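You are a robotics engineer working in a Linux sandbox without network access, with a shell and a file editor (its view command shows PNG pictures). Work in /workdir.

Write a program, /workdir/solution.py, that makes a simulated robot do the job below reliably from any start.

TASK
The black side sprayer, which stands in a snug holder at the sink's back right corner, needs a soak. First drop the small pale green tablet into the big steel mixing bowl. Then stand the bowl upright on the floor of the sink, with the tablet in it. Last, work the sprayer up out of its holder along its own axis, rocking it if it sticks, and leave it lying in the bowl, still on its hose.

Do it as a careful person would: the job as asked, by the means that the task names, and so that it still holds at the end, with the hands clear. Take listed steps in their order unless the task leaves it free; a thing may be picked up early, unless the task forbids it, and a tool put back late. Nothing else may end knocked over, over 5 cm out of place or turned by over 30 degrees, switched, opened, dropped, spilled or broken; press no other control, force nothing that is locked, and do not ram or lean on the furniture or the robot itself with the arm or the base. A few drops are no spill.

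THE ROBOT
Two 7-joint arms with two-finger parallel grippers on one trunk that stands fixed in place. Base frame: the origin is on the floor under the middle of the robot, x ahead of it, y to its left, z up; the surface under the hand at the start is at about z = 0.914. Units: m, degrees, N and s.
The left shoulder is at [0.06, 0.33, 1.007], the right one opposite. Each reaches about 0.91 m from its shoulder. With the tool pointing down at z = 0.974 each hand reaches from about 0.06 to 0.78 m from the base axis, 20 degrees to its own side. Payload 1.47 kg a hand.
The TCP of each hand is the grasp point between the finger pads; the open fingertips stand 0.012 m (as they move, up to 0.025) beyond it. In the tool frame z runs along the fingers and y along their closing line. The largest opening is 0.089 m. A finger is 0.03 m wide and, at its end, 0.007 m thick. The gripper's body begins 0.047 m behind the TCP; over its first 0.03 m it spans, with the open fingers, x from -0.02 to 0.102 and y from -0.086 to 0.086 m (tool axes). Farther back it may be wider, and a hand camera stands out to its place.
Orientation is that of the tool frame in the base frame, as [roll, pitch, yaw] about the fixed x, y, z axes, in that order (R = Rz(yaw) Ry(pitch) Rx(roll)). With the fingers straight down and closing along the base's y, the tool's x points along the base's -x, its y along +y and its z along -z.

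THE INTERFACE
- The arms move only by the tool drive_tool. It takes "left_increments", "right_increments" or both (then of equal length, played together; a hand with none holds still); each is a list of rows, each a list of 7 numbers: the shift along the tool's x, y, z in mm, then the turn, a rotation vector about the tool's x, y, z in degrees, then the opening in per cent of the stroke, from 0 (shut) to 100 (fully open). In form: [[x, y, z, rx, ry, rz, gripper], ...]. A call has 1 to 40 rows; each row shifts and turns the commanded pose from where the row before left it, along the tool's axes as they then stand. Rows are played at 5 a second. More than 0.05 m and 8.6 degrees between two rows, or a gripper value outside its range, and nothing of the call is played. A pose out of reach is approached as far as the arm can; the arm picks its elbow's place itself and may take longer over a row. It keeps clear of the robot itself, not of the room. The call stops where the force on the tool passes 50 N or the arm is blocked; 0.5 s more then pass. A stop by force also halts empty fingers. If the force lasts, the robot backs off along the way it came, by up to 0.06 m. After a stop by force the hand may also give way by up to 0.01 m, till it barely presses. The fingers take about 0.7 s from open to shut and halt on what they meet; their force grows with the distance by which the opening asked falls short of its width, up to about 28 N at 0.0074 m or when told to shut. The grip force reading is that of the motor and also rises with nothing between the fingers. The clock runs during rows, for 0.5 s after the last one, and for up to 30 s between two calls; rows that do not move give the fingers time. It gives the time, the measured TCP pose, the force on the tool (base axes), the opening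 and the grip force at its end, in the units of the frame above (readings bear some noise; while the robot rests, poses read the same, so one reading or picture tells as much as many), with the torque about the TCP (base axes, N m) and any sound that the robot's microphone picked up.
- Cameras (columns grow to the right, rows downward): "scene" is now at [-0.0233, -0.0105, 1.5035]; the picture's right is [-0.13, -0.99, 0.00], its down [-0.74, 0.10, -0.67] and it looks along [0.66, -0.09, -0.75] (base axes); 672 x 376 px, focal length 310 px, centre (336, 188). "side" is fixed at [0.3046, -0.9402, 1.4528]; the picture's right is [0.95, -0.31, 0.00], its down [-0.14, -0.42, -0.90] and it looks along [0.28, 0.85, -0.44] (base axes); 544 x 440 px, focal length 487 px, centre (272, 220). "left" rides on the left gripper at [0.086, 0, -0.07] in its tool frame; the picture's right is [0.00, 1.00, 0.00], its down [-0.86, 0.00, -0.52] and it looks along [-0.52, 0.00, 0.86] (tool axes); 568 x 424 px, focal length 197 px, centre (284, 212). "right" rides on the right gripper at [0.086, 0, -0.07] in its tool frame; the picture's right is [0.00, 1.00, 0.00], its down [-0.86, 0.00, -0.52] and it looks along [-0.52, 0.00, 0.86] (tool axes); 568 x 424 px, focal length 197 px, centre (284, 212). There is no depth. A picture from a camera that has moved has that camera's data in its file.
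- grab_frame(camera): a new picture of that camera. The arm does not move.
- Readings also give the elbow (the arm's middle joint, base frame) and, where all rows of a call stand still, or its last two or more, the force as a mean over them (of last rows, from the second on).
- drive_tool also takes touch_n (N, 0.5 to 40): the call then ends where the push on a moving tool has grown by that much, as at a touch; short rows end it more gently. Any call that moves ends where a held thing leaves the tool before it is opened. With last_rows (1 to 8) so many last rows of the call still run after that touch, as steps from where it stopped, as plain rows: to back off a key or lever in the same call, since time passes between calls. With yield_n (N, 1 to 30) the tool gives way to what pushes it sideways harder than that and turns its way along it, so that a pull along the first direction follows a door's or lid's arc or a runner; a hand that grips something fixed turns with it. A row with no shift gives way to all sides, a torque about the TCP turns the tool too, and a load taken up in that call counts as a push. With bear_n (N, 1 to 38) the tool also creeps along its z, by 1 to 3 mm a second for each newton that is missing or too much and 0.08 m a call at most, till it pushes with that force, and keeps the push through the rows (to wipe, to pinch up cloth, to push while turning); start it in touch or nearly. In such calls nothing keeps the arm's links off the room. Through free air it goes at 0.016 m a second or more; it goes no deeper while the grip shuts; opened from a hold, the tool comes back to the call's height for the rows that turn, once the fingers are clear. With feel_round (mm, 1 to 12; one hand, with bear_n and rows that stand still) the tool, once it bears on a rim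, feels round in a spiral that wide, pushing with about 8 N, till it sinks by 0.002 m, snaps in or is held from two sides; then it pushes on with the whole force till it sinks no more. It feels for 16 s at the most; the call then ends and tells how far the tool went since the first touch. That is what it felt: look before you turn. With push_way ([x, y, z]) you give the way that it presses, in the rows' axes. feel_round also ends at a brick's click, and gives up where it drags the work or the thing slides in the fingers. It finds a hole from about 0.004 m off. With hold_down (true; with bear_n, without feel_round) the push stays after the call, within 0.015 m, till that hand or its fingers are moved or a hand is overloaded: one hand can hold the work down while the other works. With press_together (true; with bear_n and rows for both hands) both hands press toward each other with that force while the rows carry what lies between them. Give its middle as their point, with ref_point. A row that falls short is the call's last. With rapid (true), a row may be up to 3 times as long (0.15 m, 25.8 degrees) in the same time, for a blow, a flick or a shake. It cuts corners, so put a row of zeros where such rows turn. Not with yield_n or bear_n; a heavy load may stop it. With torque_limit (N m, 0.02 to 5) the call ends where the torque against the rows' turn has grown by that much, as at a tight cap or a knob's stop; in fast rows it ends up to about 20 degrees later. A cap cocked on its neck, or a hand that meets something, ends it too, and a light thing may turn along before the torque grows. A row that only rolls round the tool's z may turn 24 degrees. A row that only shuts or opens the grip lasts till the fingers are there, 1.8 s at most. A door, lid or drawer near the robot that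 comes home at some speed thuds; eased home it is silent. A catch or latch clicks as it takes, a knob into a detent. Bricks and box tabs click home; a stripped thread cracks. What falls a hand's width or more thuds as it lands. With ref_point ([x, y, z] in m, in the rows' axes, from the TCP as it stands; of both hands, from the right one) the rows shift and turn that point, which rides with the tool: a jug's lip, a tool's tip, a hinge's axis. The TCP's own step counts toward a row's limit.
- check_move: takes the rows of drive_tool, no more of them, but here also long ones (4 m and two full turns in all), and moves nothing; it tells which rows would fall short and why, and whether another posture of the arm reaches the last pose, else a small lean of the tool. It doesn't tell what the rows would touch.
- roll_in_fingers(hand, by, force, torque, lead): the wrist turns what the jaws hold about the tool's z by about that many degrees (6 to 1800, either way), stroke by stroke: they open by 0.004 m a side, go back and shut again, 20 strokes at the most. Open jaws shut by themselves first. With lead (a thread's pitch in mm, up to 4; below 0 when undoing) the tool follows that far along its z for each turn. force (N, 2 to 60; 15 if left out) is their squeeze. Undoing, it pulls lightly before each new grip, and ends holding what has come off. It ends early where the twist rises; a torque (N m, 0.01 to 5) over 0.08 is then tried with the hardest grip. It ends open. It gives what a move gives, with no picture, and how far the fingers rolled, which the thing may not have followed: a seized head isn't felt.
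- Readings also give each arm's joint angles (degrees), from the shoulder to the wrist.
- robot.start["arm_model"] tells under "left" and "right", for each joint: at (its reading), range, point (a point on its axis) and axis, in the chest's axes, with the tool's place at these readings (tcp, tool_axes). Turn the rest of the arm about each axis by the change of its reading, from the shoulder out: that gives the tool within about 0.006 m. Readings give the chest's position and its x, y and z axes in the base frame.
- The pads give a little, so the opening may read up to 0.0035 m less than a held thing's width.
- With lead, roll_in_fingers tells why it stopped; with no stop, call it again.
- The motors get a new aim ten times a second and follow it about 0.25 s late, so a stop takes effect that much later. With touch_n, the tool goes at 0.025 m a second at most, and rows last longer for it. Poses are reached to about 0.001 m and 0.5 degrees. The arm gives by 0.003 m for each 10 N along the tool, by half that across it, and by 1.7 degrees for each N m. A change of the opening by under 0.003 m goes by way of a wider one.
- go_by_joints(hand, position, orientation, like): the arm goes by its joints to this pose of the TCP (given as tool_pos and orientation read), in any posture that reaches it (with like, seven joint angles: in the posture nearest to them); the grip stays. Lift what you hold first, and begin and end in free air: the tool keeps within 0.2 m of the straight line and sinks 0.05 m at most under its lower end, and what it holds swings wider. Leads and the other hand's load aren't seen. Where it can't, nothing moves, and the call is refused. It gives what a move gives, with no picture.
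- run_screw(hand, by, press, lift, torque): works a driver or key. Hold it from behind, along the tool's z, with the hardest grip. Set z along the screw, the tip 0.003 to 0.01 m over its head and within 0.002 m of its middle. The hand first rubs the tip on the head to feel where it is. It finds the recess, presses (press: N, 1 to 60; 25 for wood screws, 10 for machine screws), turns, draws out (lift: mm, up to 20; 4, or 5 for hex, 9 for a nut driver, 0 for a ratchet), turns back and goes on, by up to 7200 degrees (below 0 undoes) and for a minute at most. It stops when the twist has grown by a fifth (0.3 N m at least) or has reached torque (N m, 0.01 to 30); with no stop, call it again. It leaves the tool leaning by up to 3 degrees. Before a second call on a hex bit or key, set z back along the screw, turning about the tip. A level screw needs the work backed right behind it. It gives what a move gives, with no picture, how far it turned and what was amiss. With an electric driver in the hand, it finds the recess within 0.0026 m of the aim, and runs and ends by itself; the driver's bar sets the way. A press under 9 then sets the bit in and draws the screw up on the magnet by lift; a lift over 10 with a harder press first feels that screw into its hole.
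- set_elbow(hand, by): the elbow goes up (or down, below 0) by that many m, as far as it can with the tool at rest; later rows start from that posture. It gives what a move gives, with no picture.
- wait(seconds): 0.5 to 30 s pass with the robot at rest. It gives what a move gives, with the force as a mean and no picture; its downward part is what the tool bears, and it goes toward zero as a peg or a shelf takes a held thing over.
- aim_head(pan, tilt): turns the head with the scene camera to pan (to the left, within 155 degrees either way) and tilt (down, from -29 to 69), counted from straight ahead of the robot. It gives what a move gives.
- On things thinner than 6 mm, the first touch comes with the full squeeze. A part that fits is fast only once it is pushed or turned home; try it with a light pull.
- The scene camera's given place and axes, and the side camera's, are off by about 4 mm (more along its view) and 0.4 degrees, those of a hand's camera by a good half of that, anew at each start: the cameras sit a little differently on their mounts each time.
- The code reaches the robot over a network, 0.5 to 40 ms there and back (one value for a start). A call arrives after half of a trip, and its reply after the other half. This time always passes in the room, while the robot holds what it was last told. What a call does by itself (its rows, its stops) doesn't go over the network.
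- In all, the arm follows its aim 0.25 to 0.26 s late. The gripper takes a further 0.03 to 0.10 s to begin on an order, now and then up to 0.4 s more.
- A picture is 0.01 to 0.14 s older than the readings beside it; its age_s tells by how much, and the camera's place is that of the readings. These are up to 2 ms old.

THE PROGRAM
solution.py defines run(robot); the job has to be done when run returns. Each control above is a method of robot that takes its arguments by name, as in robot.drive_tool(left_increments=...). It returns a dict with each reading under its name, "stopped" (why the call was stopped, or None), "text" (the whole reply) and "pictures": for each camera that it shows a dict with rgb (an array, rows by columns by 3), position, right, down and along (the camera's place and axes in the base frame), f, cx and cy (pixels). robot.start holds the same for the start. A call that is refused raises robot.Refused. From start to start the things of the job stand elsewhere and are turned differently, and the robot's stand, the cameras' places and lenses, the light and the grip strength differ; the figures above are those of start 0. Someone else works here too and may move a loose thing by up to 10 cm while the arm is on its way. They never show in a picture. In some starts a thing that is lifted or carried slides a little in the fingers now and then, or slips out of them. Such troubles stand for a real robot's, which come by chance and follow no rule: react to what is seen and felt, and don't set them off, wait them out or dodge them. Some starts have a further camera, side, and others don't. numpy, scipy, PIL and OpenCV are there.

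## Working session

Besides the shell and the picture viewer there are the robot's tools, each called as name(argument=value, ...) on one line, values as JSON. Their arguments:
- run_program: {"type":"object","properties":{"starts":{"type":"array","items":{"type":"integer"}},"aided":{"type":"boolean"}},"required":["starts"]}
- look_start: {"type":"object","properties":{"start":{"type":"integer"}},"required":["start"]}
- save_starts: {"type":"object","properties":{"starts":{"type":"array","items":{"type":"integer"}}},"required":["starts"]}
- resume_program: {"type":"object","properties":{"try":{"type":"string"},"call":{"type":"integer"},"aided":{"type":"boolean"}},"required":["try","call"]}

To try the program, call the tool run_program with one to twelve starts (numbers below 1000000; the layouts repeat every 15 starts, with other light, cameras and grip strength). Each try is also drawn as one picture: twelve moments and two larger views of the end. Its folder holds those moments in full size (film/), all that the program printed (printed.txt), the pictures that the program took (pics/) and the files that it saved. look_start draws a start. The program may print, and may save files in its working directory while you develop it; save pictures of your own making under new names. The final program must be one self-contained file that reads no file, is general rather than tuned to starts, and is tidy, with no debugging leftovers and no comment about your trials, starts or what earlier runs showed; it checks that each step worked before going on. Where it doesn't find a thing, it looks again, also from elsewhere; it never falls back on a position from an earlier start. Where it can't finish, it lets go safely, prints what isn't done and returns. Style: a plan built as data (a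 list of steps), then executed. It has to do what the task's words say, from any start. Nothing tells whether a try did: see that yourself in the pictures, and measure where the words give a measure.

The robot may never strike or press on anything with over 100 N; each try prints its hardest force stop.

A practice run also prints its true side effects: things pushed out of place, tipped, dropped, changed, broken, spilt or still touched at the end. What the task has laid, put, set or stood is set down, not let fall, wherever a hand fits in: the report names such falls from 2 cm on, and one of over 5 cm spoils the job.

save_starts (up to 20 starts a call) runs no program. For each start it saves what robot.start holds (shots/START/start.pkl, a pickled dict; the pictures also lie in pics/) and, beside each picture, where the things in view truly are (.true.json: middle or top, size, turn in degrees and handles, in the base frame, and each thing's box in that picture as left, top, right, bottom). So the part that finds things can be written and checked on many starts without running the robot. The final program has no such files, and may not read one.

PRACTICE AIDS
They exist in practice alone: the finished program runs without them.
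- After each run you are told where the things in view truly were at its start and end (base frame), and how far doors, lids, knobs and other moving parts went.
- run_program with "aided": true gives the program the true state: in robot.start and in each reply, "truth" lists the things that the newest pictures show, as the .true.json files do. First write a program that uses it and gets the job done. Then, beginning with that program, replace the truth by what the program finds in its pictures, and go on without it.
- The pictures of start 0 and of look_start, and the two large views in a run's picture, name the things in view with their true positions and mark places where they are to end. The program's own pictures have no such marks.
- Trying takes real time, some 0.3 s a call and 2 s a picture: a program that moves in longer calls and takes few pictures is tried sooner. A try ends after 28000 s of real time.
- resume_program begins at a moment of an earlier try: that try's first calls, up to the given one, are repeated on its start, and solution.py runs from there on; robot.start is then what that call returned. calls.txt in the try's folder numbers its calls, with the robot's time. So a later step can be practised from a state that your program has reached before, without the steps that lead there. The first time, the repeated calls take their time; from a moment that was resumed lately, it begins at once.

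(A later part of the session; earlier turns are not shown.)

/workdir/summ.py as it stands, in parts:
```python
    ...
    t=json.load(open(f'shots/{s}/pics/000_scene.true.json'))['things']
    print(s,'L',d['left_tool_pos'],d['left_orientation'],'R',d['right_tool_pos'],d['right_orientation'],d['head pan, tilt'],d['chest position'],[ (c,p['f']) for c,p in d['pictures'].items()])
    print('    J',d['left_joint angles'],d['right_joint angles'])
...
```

View /workdir/m_scene.png

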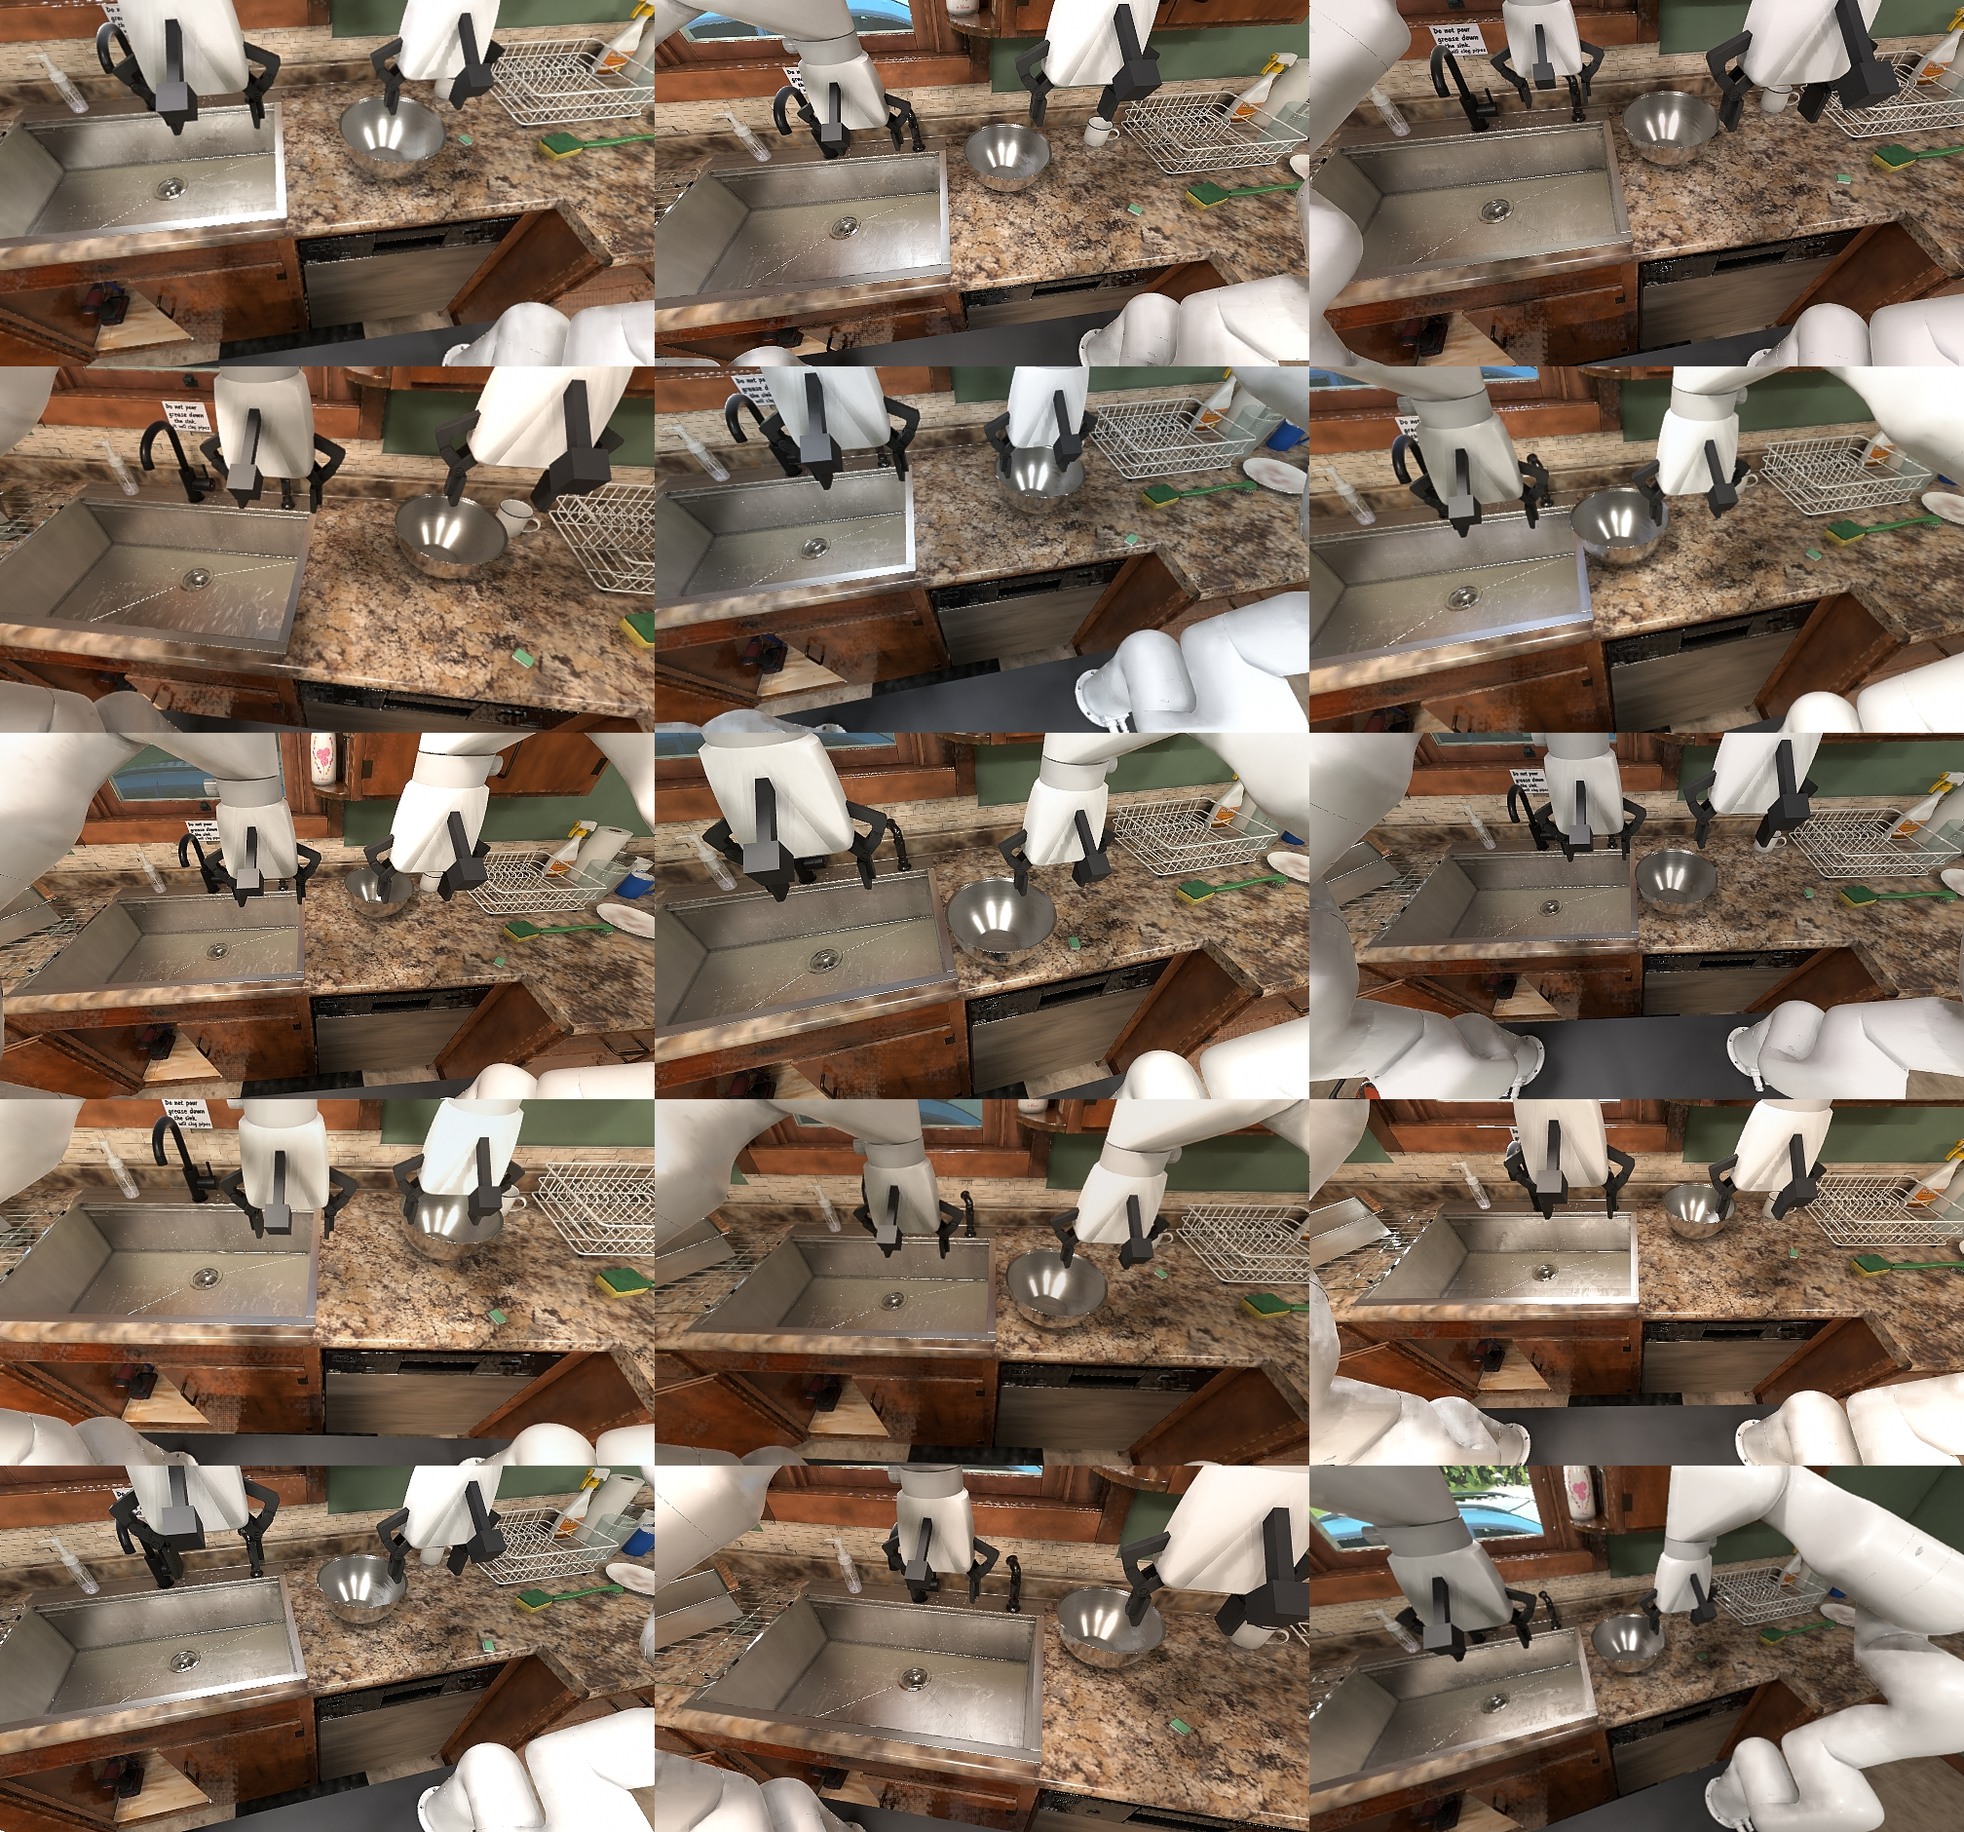

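View /workdir/m_side.png

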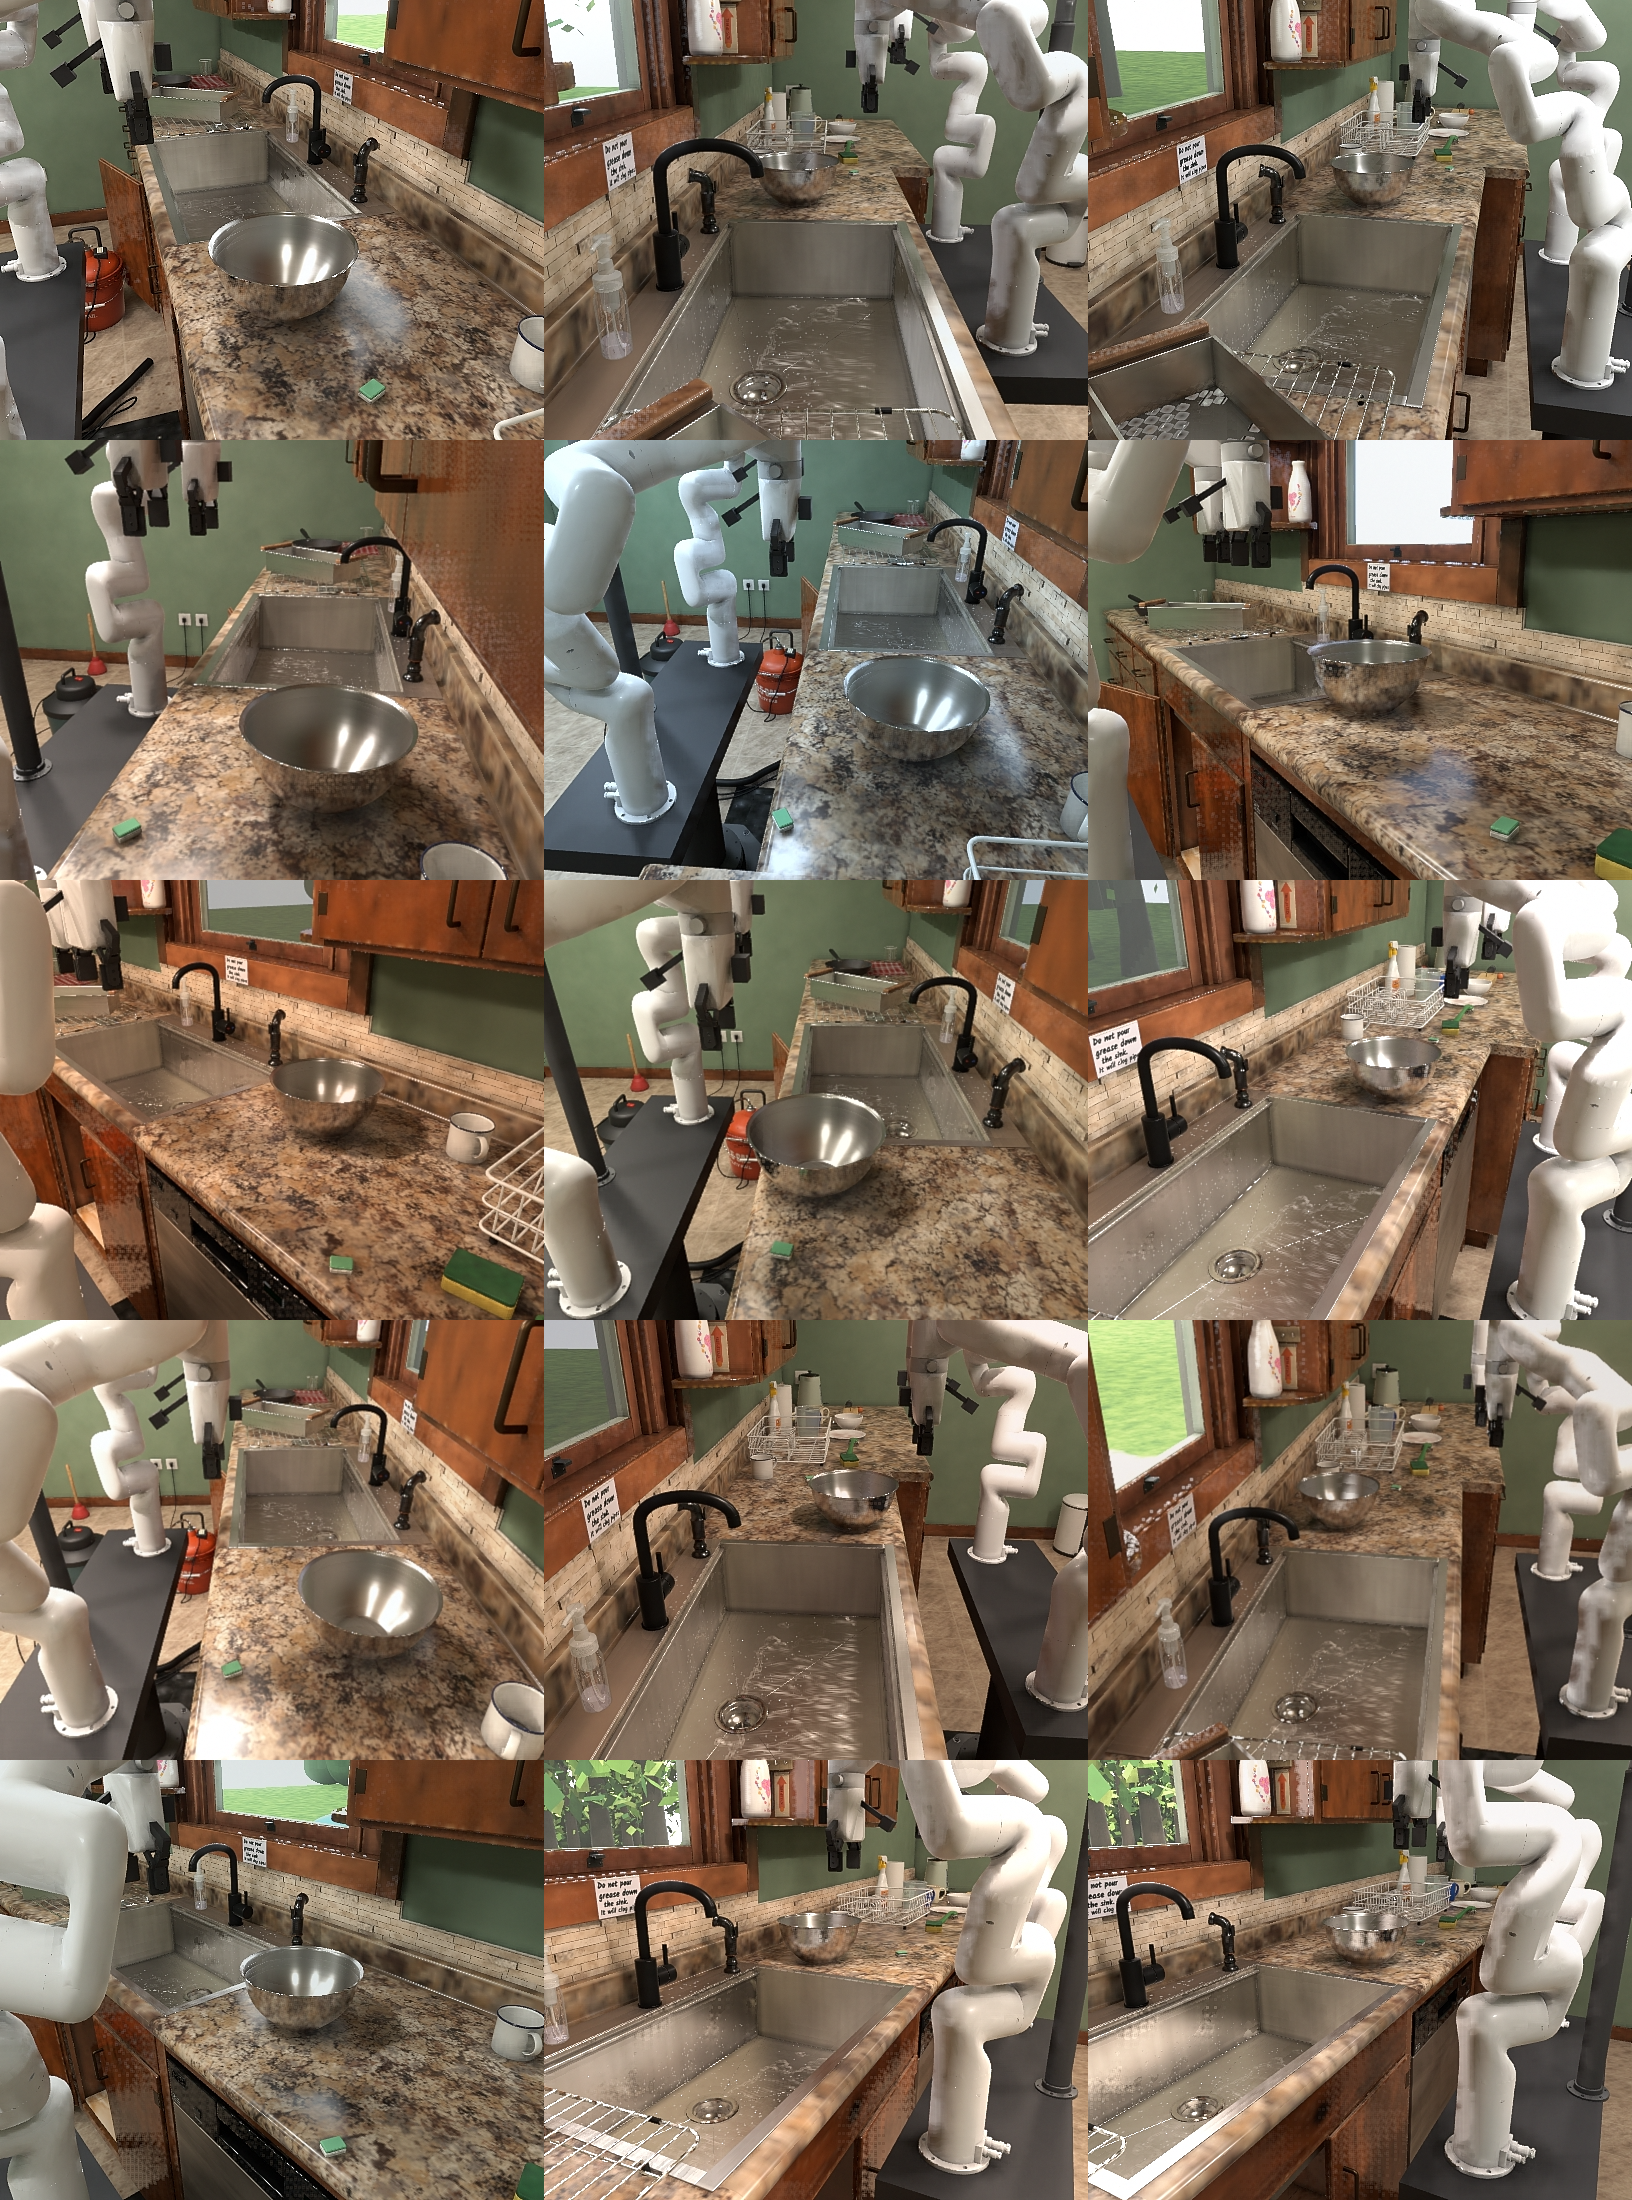

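```bash
cd /workdir; mkdir -p dev; cat > dev/util.py <<'E'
import pickle,json,numpy as np,cv2
from PIL import Image
def load(s):
    d=pickle.load(open(f'/workdir/shots/{s}/start.pkl','rb'))
    t={x['name']:x for x in json.load(open(f'/workdir/shots/{s}/pics/000_scene.true.json'))['things']}
    return d,t
def proj(p,X):
    X=np.asarray(X,float)-p['position']
    z=X@p['along']
    return np.stack([p['cx']+p['f']*(X@p['right'])/z,p['cy']+p['f']*(X@p['down'])/z],-1)
def ray(p,u,v):
    d=np.array(p['along'])+np.array(p['right'])*(u-p['cx'])/p['f']+np.array(p['down'])*(v-p['cy'])/p['f']
    return d/np.linalg.norm(d)
def plane_view(p,o,a,b,ra,rb,res):
    A,B=np.meshgrid(np.arange(ra[0],ra[1],res),np.arange(rb[1],rb[0],-res))
    X=np.array(o)+A[...,None]*np.array(a)+B[...,None]*np.array(b)
    uv=proj(p,X).astype(np.float32)
    uv[((X-p['position'])@p['along'])<0.01]=-10
    return cv2.remap(p['rgb'],uv[...,0]-.5,uv[...,1]-.5,cv2.INTER_CUBIC)
def grid(im,ra,rb,res,step):
    im=im.copy()
    for a in np.arange(np.ceil(ra[0]/step)*step,ra[1],step):
        x=int(round((a-ra[0])/res)); im[::4,min(x,im.shape[1]-1)]=(0,255,255); cv2.putText(im,'%g'%round(a*100,1),(x+1,10),0,0.35,(255,255,0))
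    for b in np.arange(np.ceil(rb[0]/step)*step,rb[1],step):
        y=int(round((rb[1]-b)/res)); im[min(y,im.shape[0]-1),::4]=(0,255,255); cv2.putText(im,'%g'%round(b*100,1),(1,y-1),0,0.35,(255,255,0))
    return im
def save(ims,name,cols=None):
    if isinstance(ims,list):
        cols=cols or len(ims)
        h=max(i.shape[0] for i in ims); w=max(i.shape[1] for i in ims)
        ims=[np.dstack([i]*3) if i.ndim==2 else i for i in ims]
        ims=[np.pad(i,((0,h-i.shape[0]),(0,w-i.shape[1]),(0,0))) for i in ims]
        while len(ims)%cols: ims.append(ims[0]*0)
        ims=np.vstack([np.hstack(ims[i:i+cols]) for i in range(0,len(ims),cols)])
    Image.fromarray(ims.astype(np.uint8)).save('/workdir/'+name)
def loadpic(path):
    p=json.load(open(path[:-4]+'.json'))
    p={k:(np.array(v) if isinstance(v,list) else v) for k,v in p.items()}
    p['rgb']=np.array(Image.open(path).convert('RGB'))
    return p
E
cd dev; python3 - <<'E'
from util import *
ims=[]
for s in [0,3,4,7,1,8,13,14]:
    d,t=load(s); p=d['pictures']['side']; S=np.array(t['sink']['top']); S[2]=0
    print(s,p['position']-S)
    ra,rb=(0.2,0.33),(0.89,1.11)
    ims.append(grid(plane_view(p,S+[0,-0.319,0],[1,0,0],[0,0,1],ra,rb,0.0005),ra,rb,0.0005,0.02))
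save(ims,'v.png',4)
E
```

```text
0 [-0.3354 -1.3902  1.4528]
3 [ 0.073  -1.4114  1.4012]
4 [-0.1626 -1.4875  1.4611]
7 [-0.1364 -1.2114  1.4647]
1 [-0.0473  0.8743  1.3459]
8 [-0.475   0.7321  1.4898]
13 [-0.5416  0.7709  1.2996]
14 [-0.674   0.6846  1.3228]
```

View /workdir/v.png

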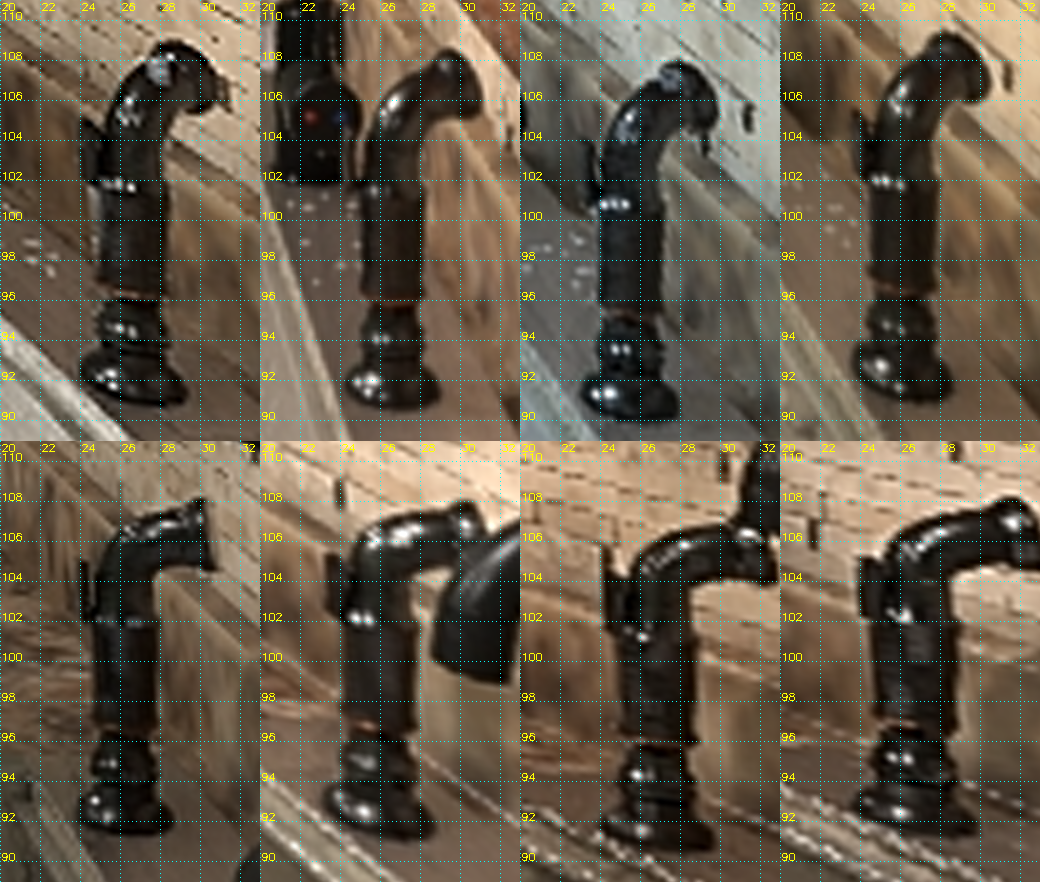

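```bash
cd /workdir; cat > dev/base.py <<'E'
import numpy as np, cv2, pickle, time
from scipy.spatial.transform import Rotation as Rot

def unit(v):
    v=np.asarray(v,float); return v/np.linalg.norm(v)
def tool(yaw=0.,lean=0.,roll=0.):
    """Tool axes: fingers down, leaning forward by lean toward heading yaw, rolled about the fingers."""
    return (Rot.from_euler('z',yaw,degrees=True)*Rot.from_euler('y',180-lean,degrees=True)*Rot.from_euler('z',roll,degrees=True)).as_matrix()
class Bot:
    def __init__(s,robot):
        s.r=robot; s.now=robot.start; s.grip={h:(100. if robot.start[h+'_width']>0.085 else 0.) for h in('left','right')}; s.n=0; s.truth={}; s.log=[]; s.take(robot.start)
    def take(s,rep):
        s.now=rep
        tr=rep.get('truth')
        if tr:
            if isinstance(tr,dict): tr=tr.get('things',[])
            for x in tr: s.truth[x['name']]=x
        return rep
    def pose(s,h):
        return np.array(s.now[h+'_tool_pos'],float),Rot.from_euler('xyz',s.now[h+'_orientation'],degrees=True).as_matrix()
    def rows(s,h,ways,step=0.04,turn=7.,grip=None):
        p,R=s.pose(h); out=[]
        g=s.grip[h] if grip is None else grip
        for q,Q in ways:
            q=np.array(q,float); Q=R if Q is None else Q
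            rv=Rot.from_matrix(R.T@Q).as_rotvec()
            n=int(max(1,np.ceil(np.linalg.norm(q-p)/step),np.ceil(np.degrees(np.linalg.norm(rv))/turn)))
            d=(q-p)/n; dR=Rot.from_rotvec(rv/n).as_matrix()
            for i in range(n):
                out.append([*map(float,R.T@d*1000),*map(float,np.degrees(rv/n)),float(g)]); R=R@dR
            p=q
        return out
    def move(s,h,ways,step=0.04,turn=7.,grip=None,still=0,**kw):
        if grip is not None: s.grip[h]=grip
        rows=s.rows(h,ways,step,turn)+[[0,0,0,0,0,0,s.grip[h]]]*still
        for i in range(0,len(rows),40):
            t=time.time()
            s.take(s.r.drive_tool(**{h+'_increments':rows[i:i+40]},**kw))
            s.say(h,'n=%d real %.1f'%(len(rows[i:i+40]),time.time()-t)+(' err %.4f'%np.linalg.norm(s.pose(h)[0]-ways[-1][0]) if ways else ''))
            if s.now['stopped']: break
        return s.now
    def say(s,h,x=''):
        n=s.now
        print('t',n['time'],h,n[h+'_tool_pos'],n[h+'_orientation'],'F',n[h+'_contact_force'],'T',n[h+'_torque'],'w',n[h+'_width'],n[h+'_grasp_force'],'J',n[h+'_joint angles'],n['stopped'] or '',x,[l for l in n['text'].split('\n') if not l.startswith(('left_','right_','time','chest','head'))] or '')
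    def joints(s,h,p,R,like=None):
        kw={} if like is None else {'like':[float(x) for x in like]}
        s.take(s.r.go_by_joints(hand=h,position=[float(x) for x in p],orientation=[float(x) for x in Rot.from_matrix(R).as_euler('xyz',degrees=True)],**kw)); s.say(h,'joints')
    def check(s,h,ways):
        return s.r.check_move(**{h+'_increments':s.rows(h,ways,0.1,20)})
E
cat dev/base.py > solution.py; cat >> solution.py <<'E'
def run(robot):
    b=Bot(robot)
    print(robot.start['truth'])
    print([m for m in dir(robot) if not m.startswith('_')])
    S=np.array(b.truth['sink']['top']); S[2]=0
    r=b.move('left',[([0.33,0.55,1.25],tool(0,0))])
    print(r.keys(), r['text'], list(r['pictures']))
    b.move('right',[([0.33,-0.55,1.25],tool(0,0))])
    r=b.take(robot.aim_head(pan=10,tilt=42)); print(list(r['pictures']))
    t=time.time(); r=robot.grab_frame(camera='scene'); print(time.time()-t,r.keys(),r['text'],list(r['pictures']))
    G=S+[0.262,-0.319,0.995]
    yaw=np.degrees(np.arctan2(G[1]-0.33,G[0]-0.06))
    R=tool(yaw,65)
    b.move('left',[(G-R[:,2]*0.25+[0,0,0.05],R)])
    b.move('left',[(G-R[:,2]*0.12+[0,0,0.02],R)])
    for lean in (50,55,60,65,70,75,80,90):
      for dy in (0,8,-8):
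        R=tool(yaw+dy,lean)
        t=time.time(); r=b.check('left',[(G-R[:,2]*0.1,R),(G,R),(G+[0,0,0.08],R)]); print(lean,dy,r['text'],round(time.time()-t,1))
    print({k:v for k,v in r.items()})
    R=tool(yaw,60)
    b.move('left',[(G-R[:,2]*0.06+[0,0,0.0],R)])
    b.move('left',[(G-R[:,2]*0.25+[0,0,0.1],R)])
    b.move('left',[(S+[-0.1,-0.2,1.2],tool(0,0))])
    b.move('left',[(S+[-0.05,-0.2,0.98],tool(0,0))])
    b.move('left',[(S+[-0.2,-0.1,1.2],tool(0,0))])
    B=np.array(b.truth['steel mixing bowl']['centre']); T=np.array(b.truth['dishwasher tablet']['centre'])
    b.move('right',[([B[0]-0.05,B[1],1.2],tool(0,0))])
    b.move('right',[([B[0],B[1],1.1],tool(0,0))])
    b.move('right',[([T[0],T[1]-0.05,1.1],tool(0,0))])
E
```

```text
(no output)
```

run_program(starts=[7], aided=true)

```text
start 7: the program ran to its end; ended at 28 s after 38 calls; force stops 0; side effects: none; picture: runs/002_start7/film.png
truly, at the start (base frame, m): dishwasher tablet middle [0.434, -0.382, 0.921], turned 168.0 degrees; steel mixing bowl middle [0.48, -0.19, 0.976], turned -169.0 degrees; sink top [0.64, 0.35, 0.695], turned -90.0 degrees; side sprayer middle [0.917, 0.039, 0.999], turned -90.0 degrees
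truly, at the end (base frame, m): dishwasher tablet middle [0.434, -0.382, 0.921], turned 168.0 degrees; steel mixing bowl middle [0.48, -0.19, 0.976], turned -169.0 degrees; sink top [0.64, 0.35, 0.695], turned -90.0 degrees; side sprayer middle [0.917, 0.039, 0.999], turned -90.0 degrees; dishwasher start button middle [0.379, -0.625, 0.746], slid to -0.0 (shut 0.0, open 0.003); dishwasher power button middle [0.379, -0.213, 0.746], slid to -0.0 (shut 0.0, open 0.003)
truly, parts that move: sprayer trigger slides from 0 (shut) to 5 (open) mm: -0 at the start, -0 to -0 on the way, -0 at the end; tap lever turns from 0 (shut) to 56 (open) degrees: 0 at the start, 0 to 0 on the way, 0 at the end; tap temperature dial turns from 0 (shut) to 75 (open) degrees: 0 at the start, 0 to 0 on the way, 0 at the end; dishwasher power button slides from 0 (shut) to 3 (open) mm: -0 at the start, -0 to -0 on the way, -0 at the end; dishwasher start button slides from 0 (shut) to 3 (open) mm: -0 at the start, -0 to -0 on the way, -0 at the end
0.905, 0.281, 0.975]], 'moves': 'turns', 'axis': [0.0, -1.0, 0.0], 'pivot': [0.905, 0.285, 0.975], 'now': 0.0, 'shut_open': [0.0, 75.0]}, {'name': 'hand-written notice', 'centre': [0.98, 0.328, 1.157], 'size': [0.125, 0.084, 0.0], 'yaw': -90.0, 'tilt': 90, 'foot_top_z': [1.115, 1.199]}, {'name': 'vase', 'centre': [0.929, -0.163, 1.442], 'size': [0.087, 0.083, 0.218], 'yaw': -94.0, 'tilt': 0, 'foot_top_z': [1.333, 1.551]}], 'pictures': {}}
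t 13.5 left [0.8571, 0.0498, 1.0254] [-179.7, 59.8, 160.5] F [-0.8, 0.7, 0.2] T [0.03, 0.0, -0.03] w 0.0889 0.1 J [163.0, -76.2, -96.0, 61.8, -109.5, 39.2, -139.0]  n=2 real 0.9 err 0.0043 ["left joints allow a turn about the tool's z of: [40.0, -330.0]"]
t 16.2 left [0.695, 0.1009, 1.2169] [-179.9, 60.2, 160.5] F [0.0, 0.1, -0.1] T [-0.01, 0.01, -0.01] w 0.0889 0.1 J [132.0, -56.5, -72.4, 95.5, -94.1, 54.4, -133.5]  n=7 real 2.7 err 0.0050 ["left joints allow a turn about the tool's z of: [40.0, -310.0]"]
t 18.9 left [0.5409, 0.1504, 1.2007] [179.9, 0.0, -180.0] F [-0.2, -0.5, 0.0] T [0.0, 0.04, 0.0] w 0.0889 0.1 J [157.8, -41.8, -83.0, 53.1, -50.5, 120.8, -134.6]  n=10 real 3.4 err 0.0012 ["left joints allow a turn about the tool's z of: [40.0, -320.0]"]
t 20.8 left [0.5916, 0.1502, 0.9785] [179.8, 0.0, -180.0] F [0.3, -0.1, -0.3] T [-0.04, -0.02, 0.0] w 0.0889 0.0 J [142.3, -59.2, -85.8, 88.5, -59.4, 94.5, -126.8]  n=6 real 2.6 err 0.0022 ["left joints allow a turn about the tool's z of: [50.0, -330.0]"]
t 22.9 left [0.4354, 0.2503, 1.2001] [-179.8, 0.2, -180.0] F [0.2, 0.2, 0.0] T [-0.01, 0.01, 0.0] w 0.0889 0.1 J [115.7, -48.7, -50.8, 87.7, -42.3, 119.7, -127.8]  n=8 real 2.4 err 0.0046 ["left joints allow a turn about the tool's z of: [70.0, -340.0]"]
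t 25.4 right [0.4313, -0.189, 1.1972] [-179.9, -0.1, 179.9] F [-0.1, -0.3, 0.0] T [0.08, 0.03, 0.03] w 0.0888 0.1 J [103.4, -27.5, -56.9, 88.2, -23.8, 106.5, -137.1]  n=10 real 3.0 err 0.0032 ["right joints allow a turn about the tool's z of: [330.0, -70.0]"]
t 26.5 right [0.4795, -0.1897, 1.1019] [-179.9, -0.2, -180.0] F [-0.4, -0.1, 0.5] T [0.02, 0.02, 0.0] w 0.0888 0.1 J [106.7, -29.2, -67.9, 100.4, -26.8, 91.4, -139.0]  n=3 real 1.7 err 0.0020 ["right joints allow a turn about the tool's z of: [330.0, -60.0]"]
t 28.4 right [0.434, -0.4329, 1.0993] [179.7, 0.2, -179.9] F [-0.1, 0.1, 0.0] T [-0.03, -0.02, 0.01] w 0.0888 0.1 J [76.6, -52.8, -54.5, 109.2, -41.8, 103.4, -155.8]  n=7 real 1.6 err 0.0011 ["right joints allow a turn about the tool's z of: [360.0, -40.0]"]
```

```bash
cd /workdir/runs/002_start7; ls . pics | head -90 | tr '\n' ' '; head -n -9 printed.txt | cut -c1-420 | grep -v '^left_\|^right_'; python3 - <<'E'
L=open('printed.txt').read().split('\n')
d=eval([l for l in L if l.startswith('{')][0]); print(d.keys())
for x in d['truth']: print(x)
E
```

```text
.: calls.txt film film.png pics printed.txt solution.py  pics: 000_left.json 000_left.png 000_right.json 000_right.png 000_scene.json 000_scene.png 000_side.json 000_side.png 005_scene.json 005_scene.png [{'name': 'dishwasher tablet', 'centre': [0.434, -0.382, 0.921], 'size': [0.034, 0.024, 0.015], 'yaw': 168.0, 'tilt': 0, 'foot_top_z': [0.914, 0.929]}, {'name': 'steel mixing bowl', 'centre': [0.48, -0.19, 0.976], 'size': [0.26, 0.256, 0.125], 'yaw': -169.0, 'tilt': 0, 'foot_top_z': [0.914, 1.039]}, {'name': 'sink', 'top': [0.64, 0.35, 0.695], 'size': [0.74, 0.38], 'yaw': -90.0}, {'name': 'side sprayer', 'centre': [0
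['Refused', 'start']
t 3.7 left [0.3303, 0.5496, 1.2498] [180.0, 0.0, -180.0] F [-0.5, 0.7, -0.5] T [-0.02, 0.0, -0.02] w 0.0889 0.1 J [78.1, -53.6, -40.4, 77.5, -49.4, 136.6, -169.0]  n=12 real 3.4 err 0.0005 ["left joints allow a turn about the tool's z of: [20.0, -360.0]"]
dict_keys(['stopped', 'text', 'time', 'left_tool_pos', 'left_orientation', 'left_contact_force', 'left_torque', 'left_width', 'left_grasp_force', 'left_joint angles', 'left_elbow', 'right_tool_pos', 'right_orientation', 'right_contact_force', 'right_torque', 'right_width', 'right_grasp_force', 'right_joint angles', 'right_elbow', "left joints allow a turn about the tool's z of", 'chest position', 'chest axes', 'head 
left joints allow a turn about the tool's z of: [20.0, -360.0]
chest position: [0.0001, -0.0001, 1.0068]
chest axes: [[1.0, 0.0, 0.0], [0.0, 1.0, 0.0], [0.0, 0.0, 1.0]]
head pan, tilt: [-13.8, 42.7] []
t 6.1 right [0.3294, -0.5503, 1.2496] [179.8, 0.0, -180.0] F [0.3, 0.3, 0.3] T [-0.02, 0.05, -0.01] w 0.0888 0.0 J [77.8, -53.7, -40.4, 77.5, -49.2, 136.6, -169.1]  n=9 real 2.3 err 0.0008 ["right joints allow a turn about the tool's z of: [360.0, -20.0]"]
[]
0.9756534099578857 dict_keys(['stopped', 'text', 'taken', 'truth', 'pictures']) taken ['scene']
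t 10.9 left [0.6872, 0.1059, 1.1518] [179.6, 64.8, 160.2] F [0.2, 0.0, -0.8] T [0.03, -0.04, -0.04] w 0.0889 0.0 J [125.6, -59.0, -76.8, 107.5, -107.7, 45.6, -120.9]  n=15 real 4.4 err 0.0020 ["left joints allow a turn about the tool's z of: [60.0, -320.0]"]
t 12.2 left [0.7981, 0.0683, 1.0666] [-179.7, 65.2, 160.7] F [-0.3, -1.2, 0.5] T [0.02, 0.02, 0.03] w 0.0889 0.0 J [148.0, -69.2, -93.1, 83.9, -118.2, 38.8, -123.4]  n=4 real 1.7 err 0.0019 ["left joints allow a turn about the tool's z of: [60.0, -330.0]"]
50 0 left hand would fall short: row 3, 4 (row 3: joint 1 at its end (1 is at the shoulder); short by 0.045 m and 0.0 degrees; no clear posture reaches the last pose from here) 0.3
50 8 left hand would fall short: row 2, 3 (row 2: joint 1 at its end (1 is at the shoulder); short by 0.057 m and 0.0 degrees; no clear posture reaches the last pose from here) 0.3
50 -8 left hand would fall short: row 2, 3 (row 2: joint 1 at its end (1 is at the shoulder); short by 0.043 m and 0.0 degrees; no clear posture reaches the last pose from here) 0.3
55 0 left hand would fall short: row 2, 3 (row 2: joint 1 at its end (1 is at the shoulder); short by 0.026 m and 0.0 degrees; no clear posture reaches the last pose from here) 0.3
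55 8 left hand would fall short: row 2, 3 (row 2: joint 1 at its end (1 is at the shoulder); short by 0.034 m and 0.0 degrees; no clear posture reaches the last pose from here) 0.3
55 -8 left hand would fall short: row 2, 3 (row 2: joint 1 at its end (1 is at the shoulder); short by 0.024 m and 0.0 degrees; no clear posture reaches the last pose from here) 0.4
60 0 left hand would fall short: row 2, 3 (row 2: joint 1 at its end (1 is at the shoulder); short by 0.016 m and 0.0 degrees; no clear posture reaches the last pose from here) 0.3
60 8 left hand would fall short: row 2, 3 (row 2: joint 1 at its end (1 is at the shoulder); short by 0.02 m and 0.0 degrees; no clear posture reaches the last pose from here) 0.3
60 -8 left hand would fall short: row 2, 3 (row 2: joint 1 at its end (1 is at the shoulder); short by 0.013 m and 0.0 degrees; no clear posture reaches the last pose from here) 0.3
65 0 left hand would fall short: row 3, 4 (row 3: joint 1 at its end (1 is at the shoulder); short by 0.009 m and 0.0 degrees; another posture of the arm reaches the last pose) 0.3
65 8 left hand would fall short: row 2, 3 (row 2: joint 1 at its end (1 is at the shoulder); short by 0.012 m and 0.0 degrees; another posture of the arm reaches the last pose) 0.9
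65 -8 left hand would fall short: row 3, 4 (row 3: joint 1 at its end (1 is at the shoulder); short by 0.009 m and 0.0 degrees; another posture of the arm reaches the last pose) 0.3
70 0 left hand would fall short: row 3, 4 (row 3: joint 1 at its end (1 is at the shoulder); short by 0.005 m and 0.0 degrees; another posture of the arm reaches the last pose) 0.3
70 8 left hand would fall short: row 3, 4 (row 3: joint 1 at its end (1 is at the shoulder); short by 0.006 m and 0.0 degrees; another posture of the arm reaches the last pose) 0.3
70 -8 left hand would fall short: row 3, 4 (row 3: joint 1 at its end (1 is at the shoulder); short by 0.005 m and 0.0 degrees; another posture of the arm reaches the last pose) 0.3
75 0 left hand would fall short: row 3, 4 (row 3: joint 1 at its end (1 is at the shoulder); short by 0.004 m and 0.0 degrees; another posture of the arm reaches the last pose) 0.2
75 8 left hand would fall short: row 2, 3 (row 2: joint 1 at its end (1 is at the shoulder); short by 0.003 m and 0.0 degrees; another posture of the arm reaches the last pose) 0.2
75 -8 left hand would fall short: row 3, 4 (row 3: joint 1 at its end (1 is at the shoulder); short by 0.005 m and 0.0 degrees; another posture of the arm reaches the last pose) 0.3
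80 0 left hand would fall short: row 2, 3 (row 2: joint 1 at its end (1 is at the shoulder); short by 0.005 m and 0.0 degrees; another posture of the arm reaches the last pose) 0.3
80 8 left hand would fall short: row 3 (row 3: joint 1 at its end (1 is at the shoulder); short by 0.055 m and 0.0 degrees; another posture of the arm reaches the last pose) 0.3
80 -8 left hand would fall short: row 2, 3 (row 2: joint 1 at its end (1 is at the shoulder); short by 0.009 m and 0.0 degrees; another posture of the arm reaches the last pose) 0.2
90 0 left hand would fall short: row 2, 3, 4 (row 2: joint 5 at its end (1 is at the shoulder); short by 0.007 m and 3.0 degrees; another posture of the arm reaches the last pose) 0.3
90 8 left hand would fall short: row 3, 4 (row 3: joint 1, 5 at its end (1 is at the shoulder); short by 0.003 m and 0.0 degrees; another posture of the arm reaches the last pose) 0.2
90 -8 left hand would fall short: row 3, 4 (row 3: joint 1 at its end (1 is at the shoulder); short by 0.022 m and 0.0 degrees; another posture of the arm reaches the last pose) 0.3
dict_keys(['stopped', 'text', 'left hand would fall short', 'truth', 'pictures'])
{'name': 'dishwasher tablet', 'centre': [0.434, -0.382, 0.921], 'size': [0.034, 0.024, 0.015], 'yaw': 168.0, 'tilt': 0, 'foot_top_z': [0.914, 0.929]}
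{'name': 'steel mixing bowl', 'centre': [0.48, -0.19, 0.976], 'size': [0.26, 0.256, 0.125], 'yaw': -169.0, 'tilt': 0, 'foot_top_z': [0.914, 1.039]}
{'name': 'sink', 'top': [0.64, 0.35, 0.695], 'size': [0.74, 0.38], 'yaw': -90.0}
{'name': 'side sprayer', 'centre': [0.917, 0.039, 0.999], 'size': [0.058, 0.068, 0.169], 'yaw': -90.0, 'tilt': 0, 'foot_top_z': [0.914, 1.083]}
{'name': 'sprayer trigger', 'centre': [0.881, 0.031, 1.032], 'handles': [[0.879, 0.031, 1.039]], 'moves': 'slides', 'axis': [1.0, 0.0, 0.0], 'now': -0.0, 'shut_open': [0.0, 0.005]}
{'name': 'tap lever', 'centre': [0.905, 0.283, 1.018], 'handles': [[0.905, 0.283, 1.031]], 'moves': 'turns', 'axis': [1.0, 0.0, 0.0], 'pivot': [0.905, 0.283, 0.984], 'now': 0.0, 'shut_open': [0.0, 56.0]}
{'name': 'tap temperature dial', 'centre': [0.905, 0.285, 0.975], 'handles': [[0.905, 0.281, 0.975]], 'moves': 'turns', 'axis': [0.0, -1.0, 0.0], 'pivot': [0.905, 0.285, 0.975], 'now': 0.0, 'shut_open': [0.0, 75.0]}
{'name': 'hand-written notice', 'centre': [0.98, 0.328, 1.157], 'size': [0.125, 0.084, 0.0], 'yaw': -90.0, 'tilt': 90, 'foot_top_z': [1.115, 1.199]}
{'name': 'vase', 'centre': [0.929, -0.163, 1.442], 'size': [0.087, 0.083, 0.218], 'yaw': -94.0, 'tilt': 0, 'foot_top_z': [1.333, 1.551]}
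```

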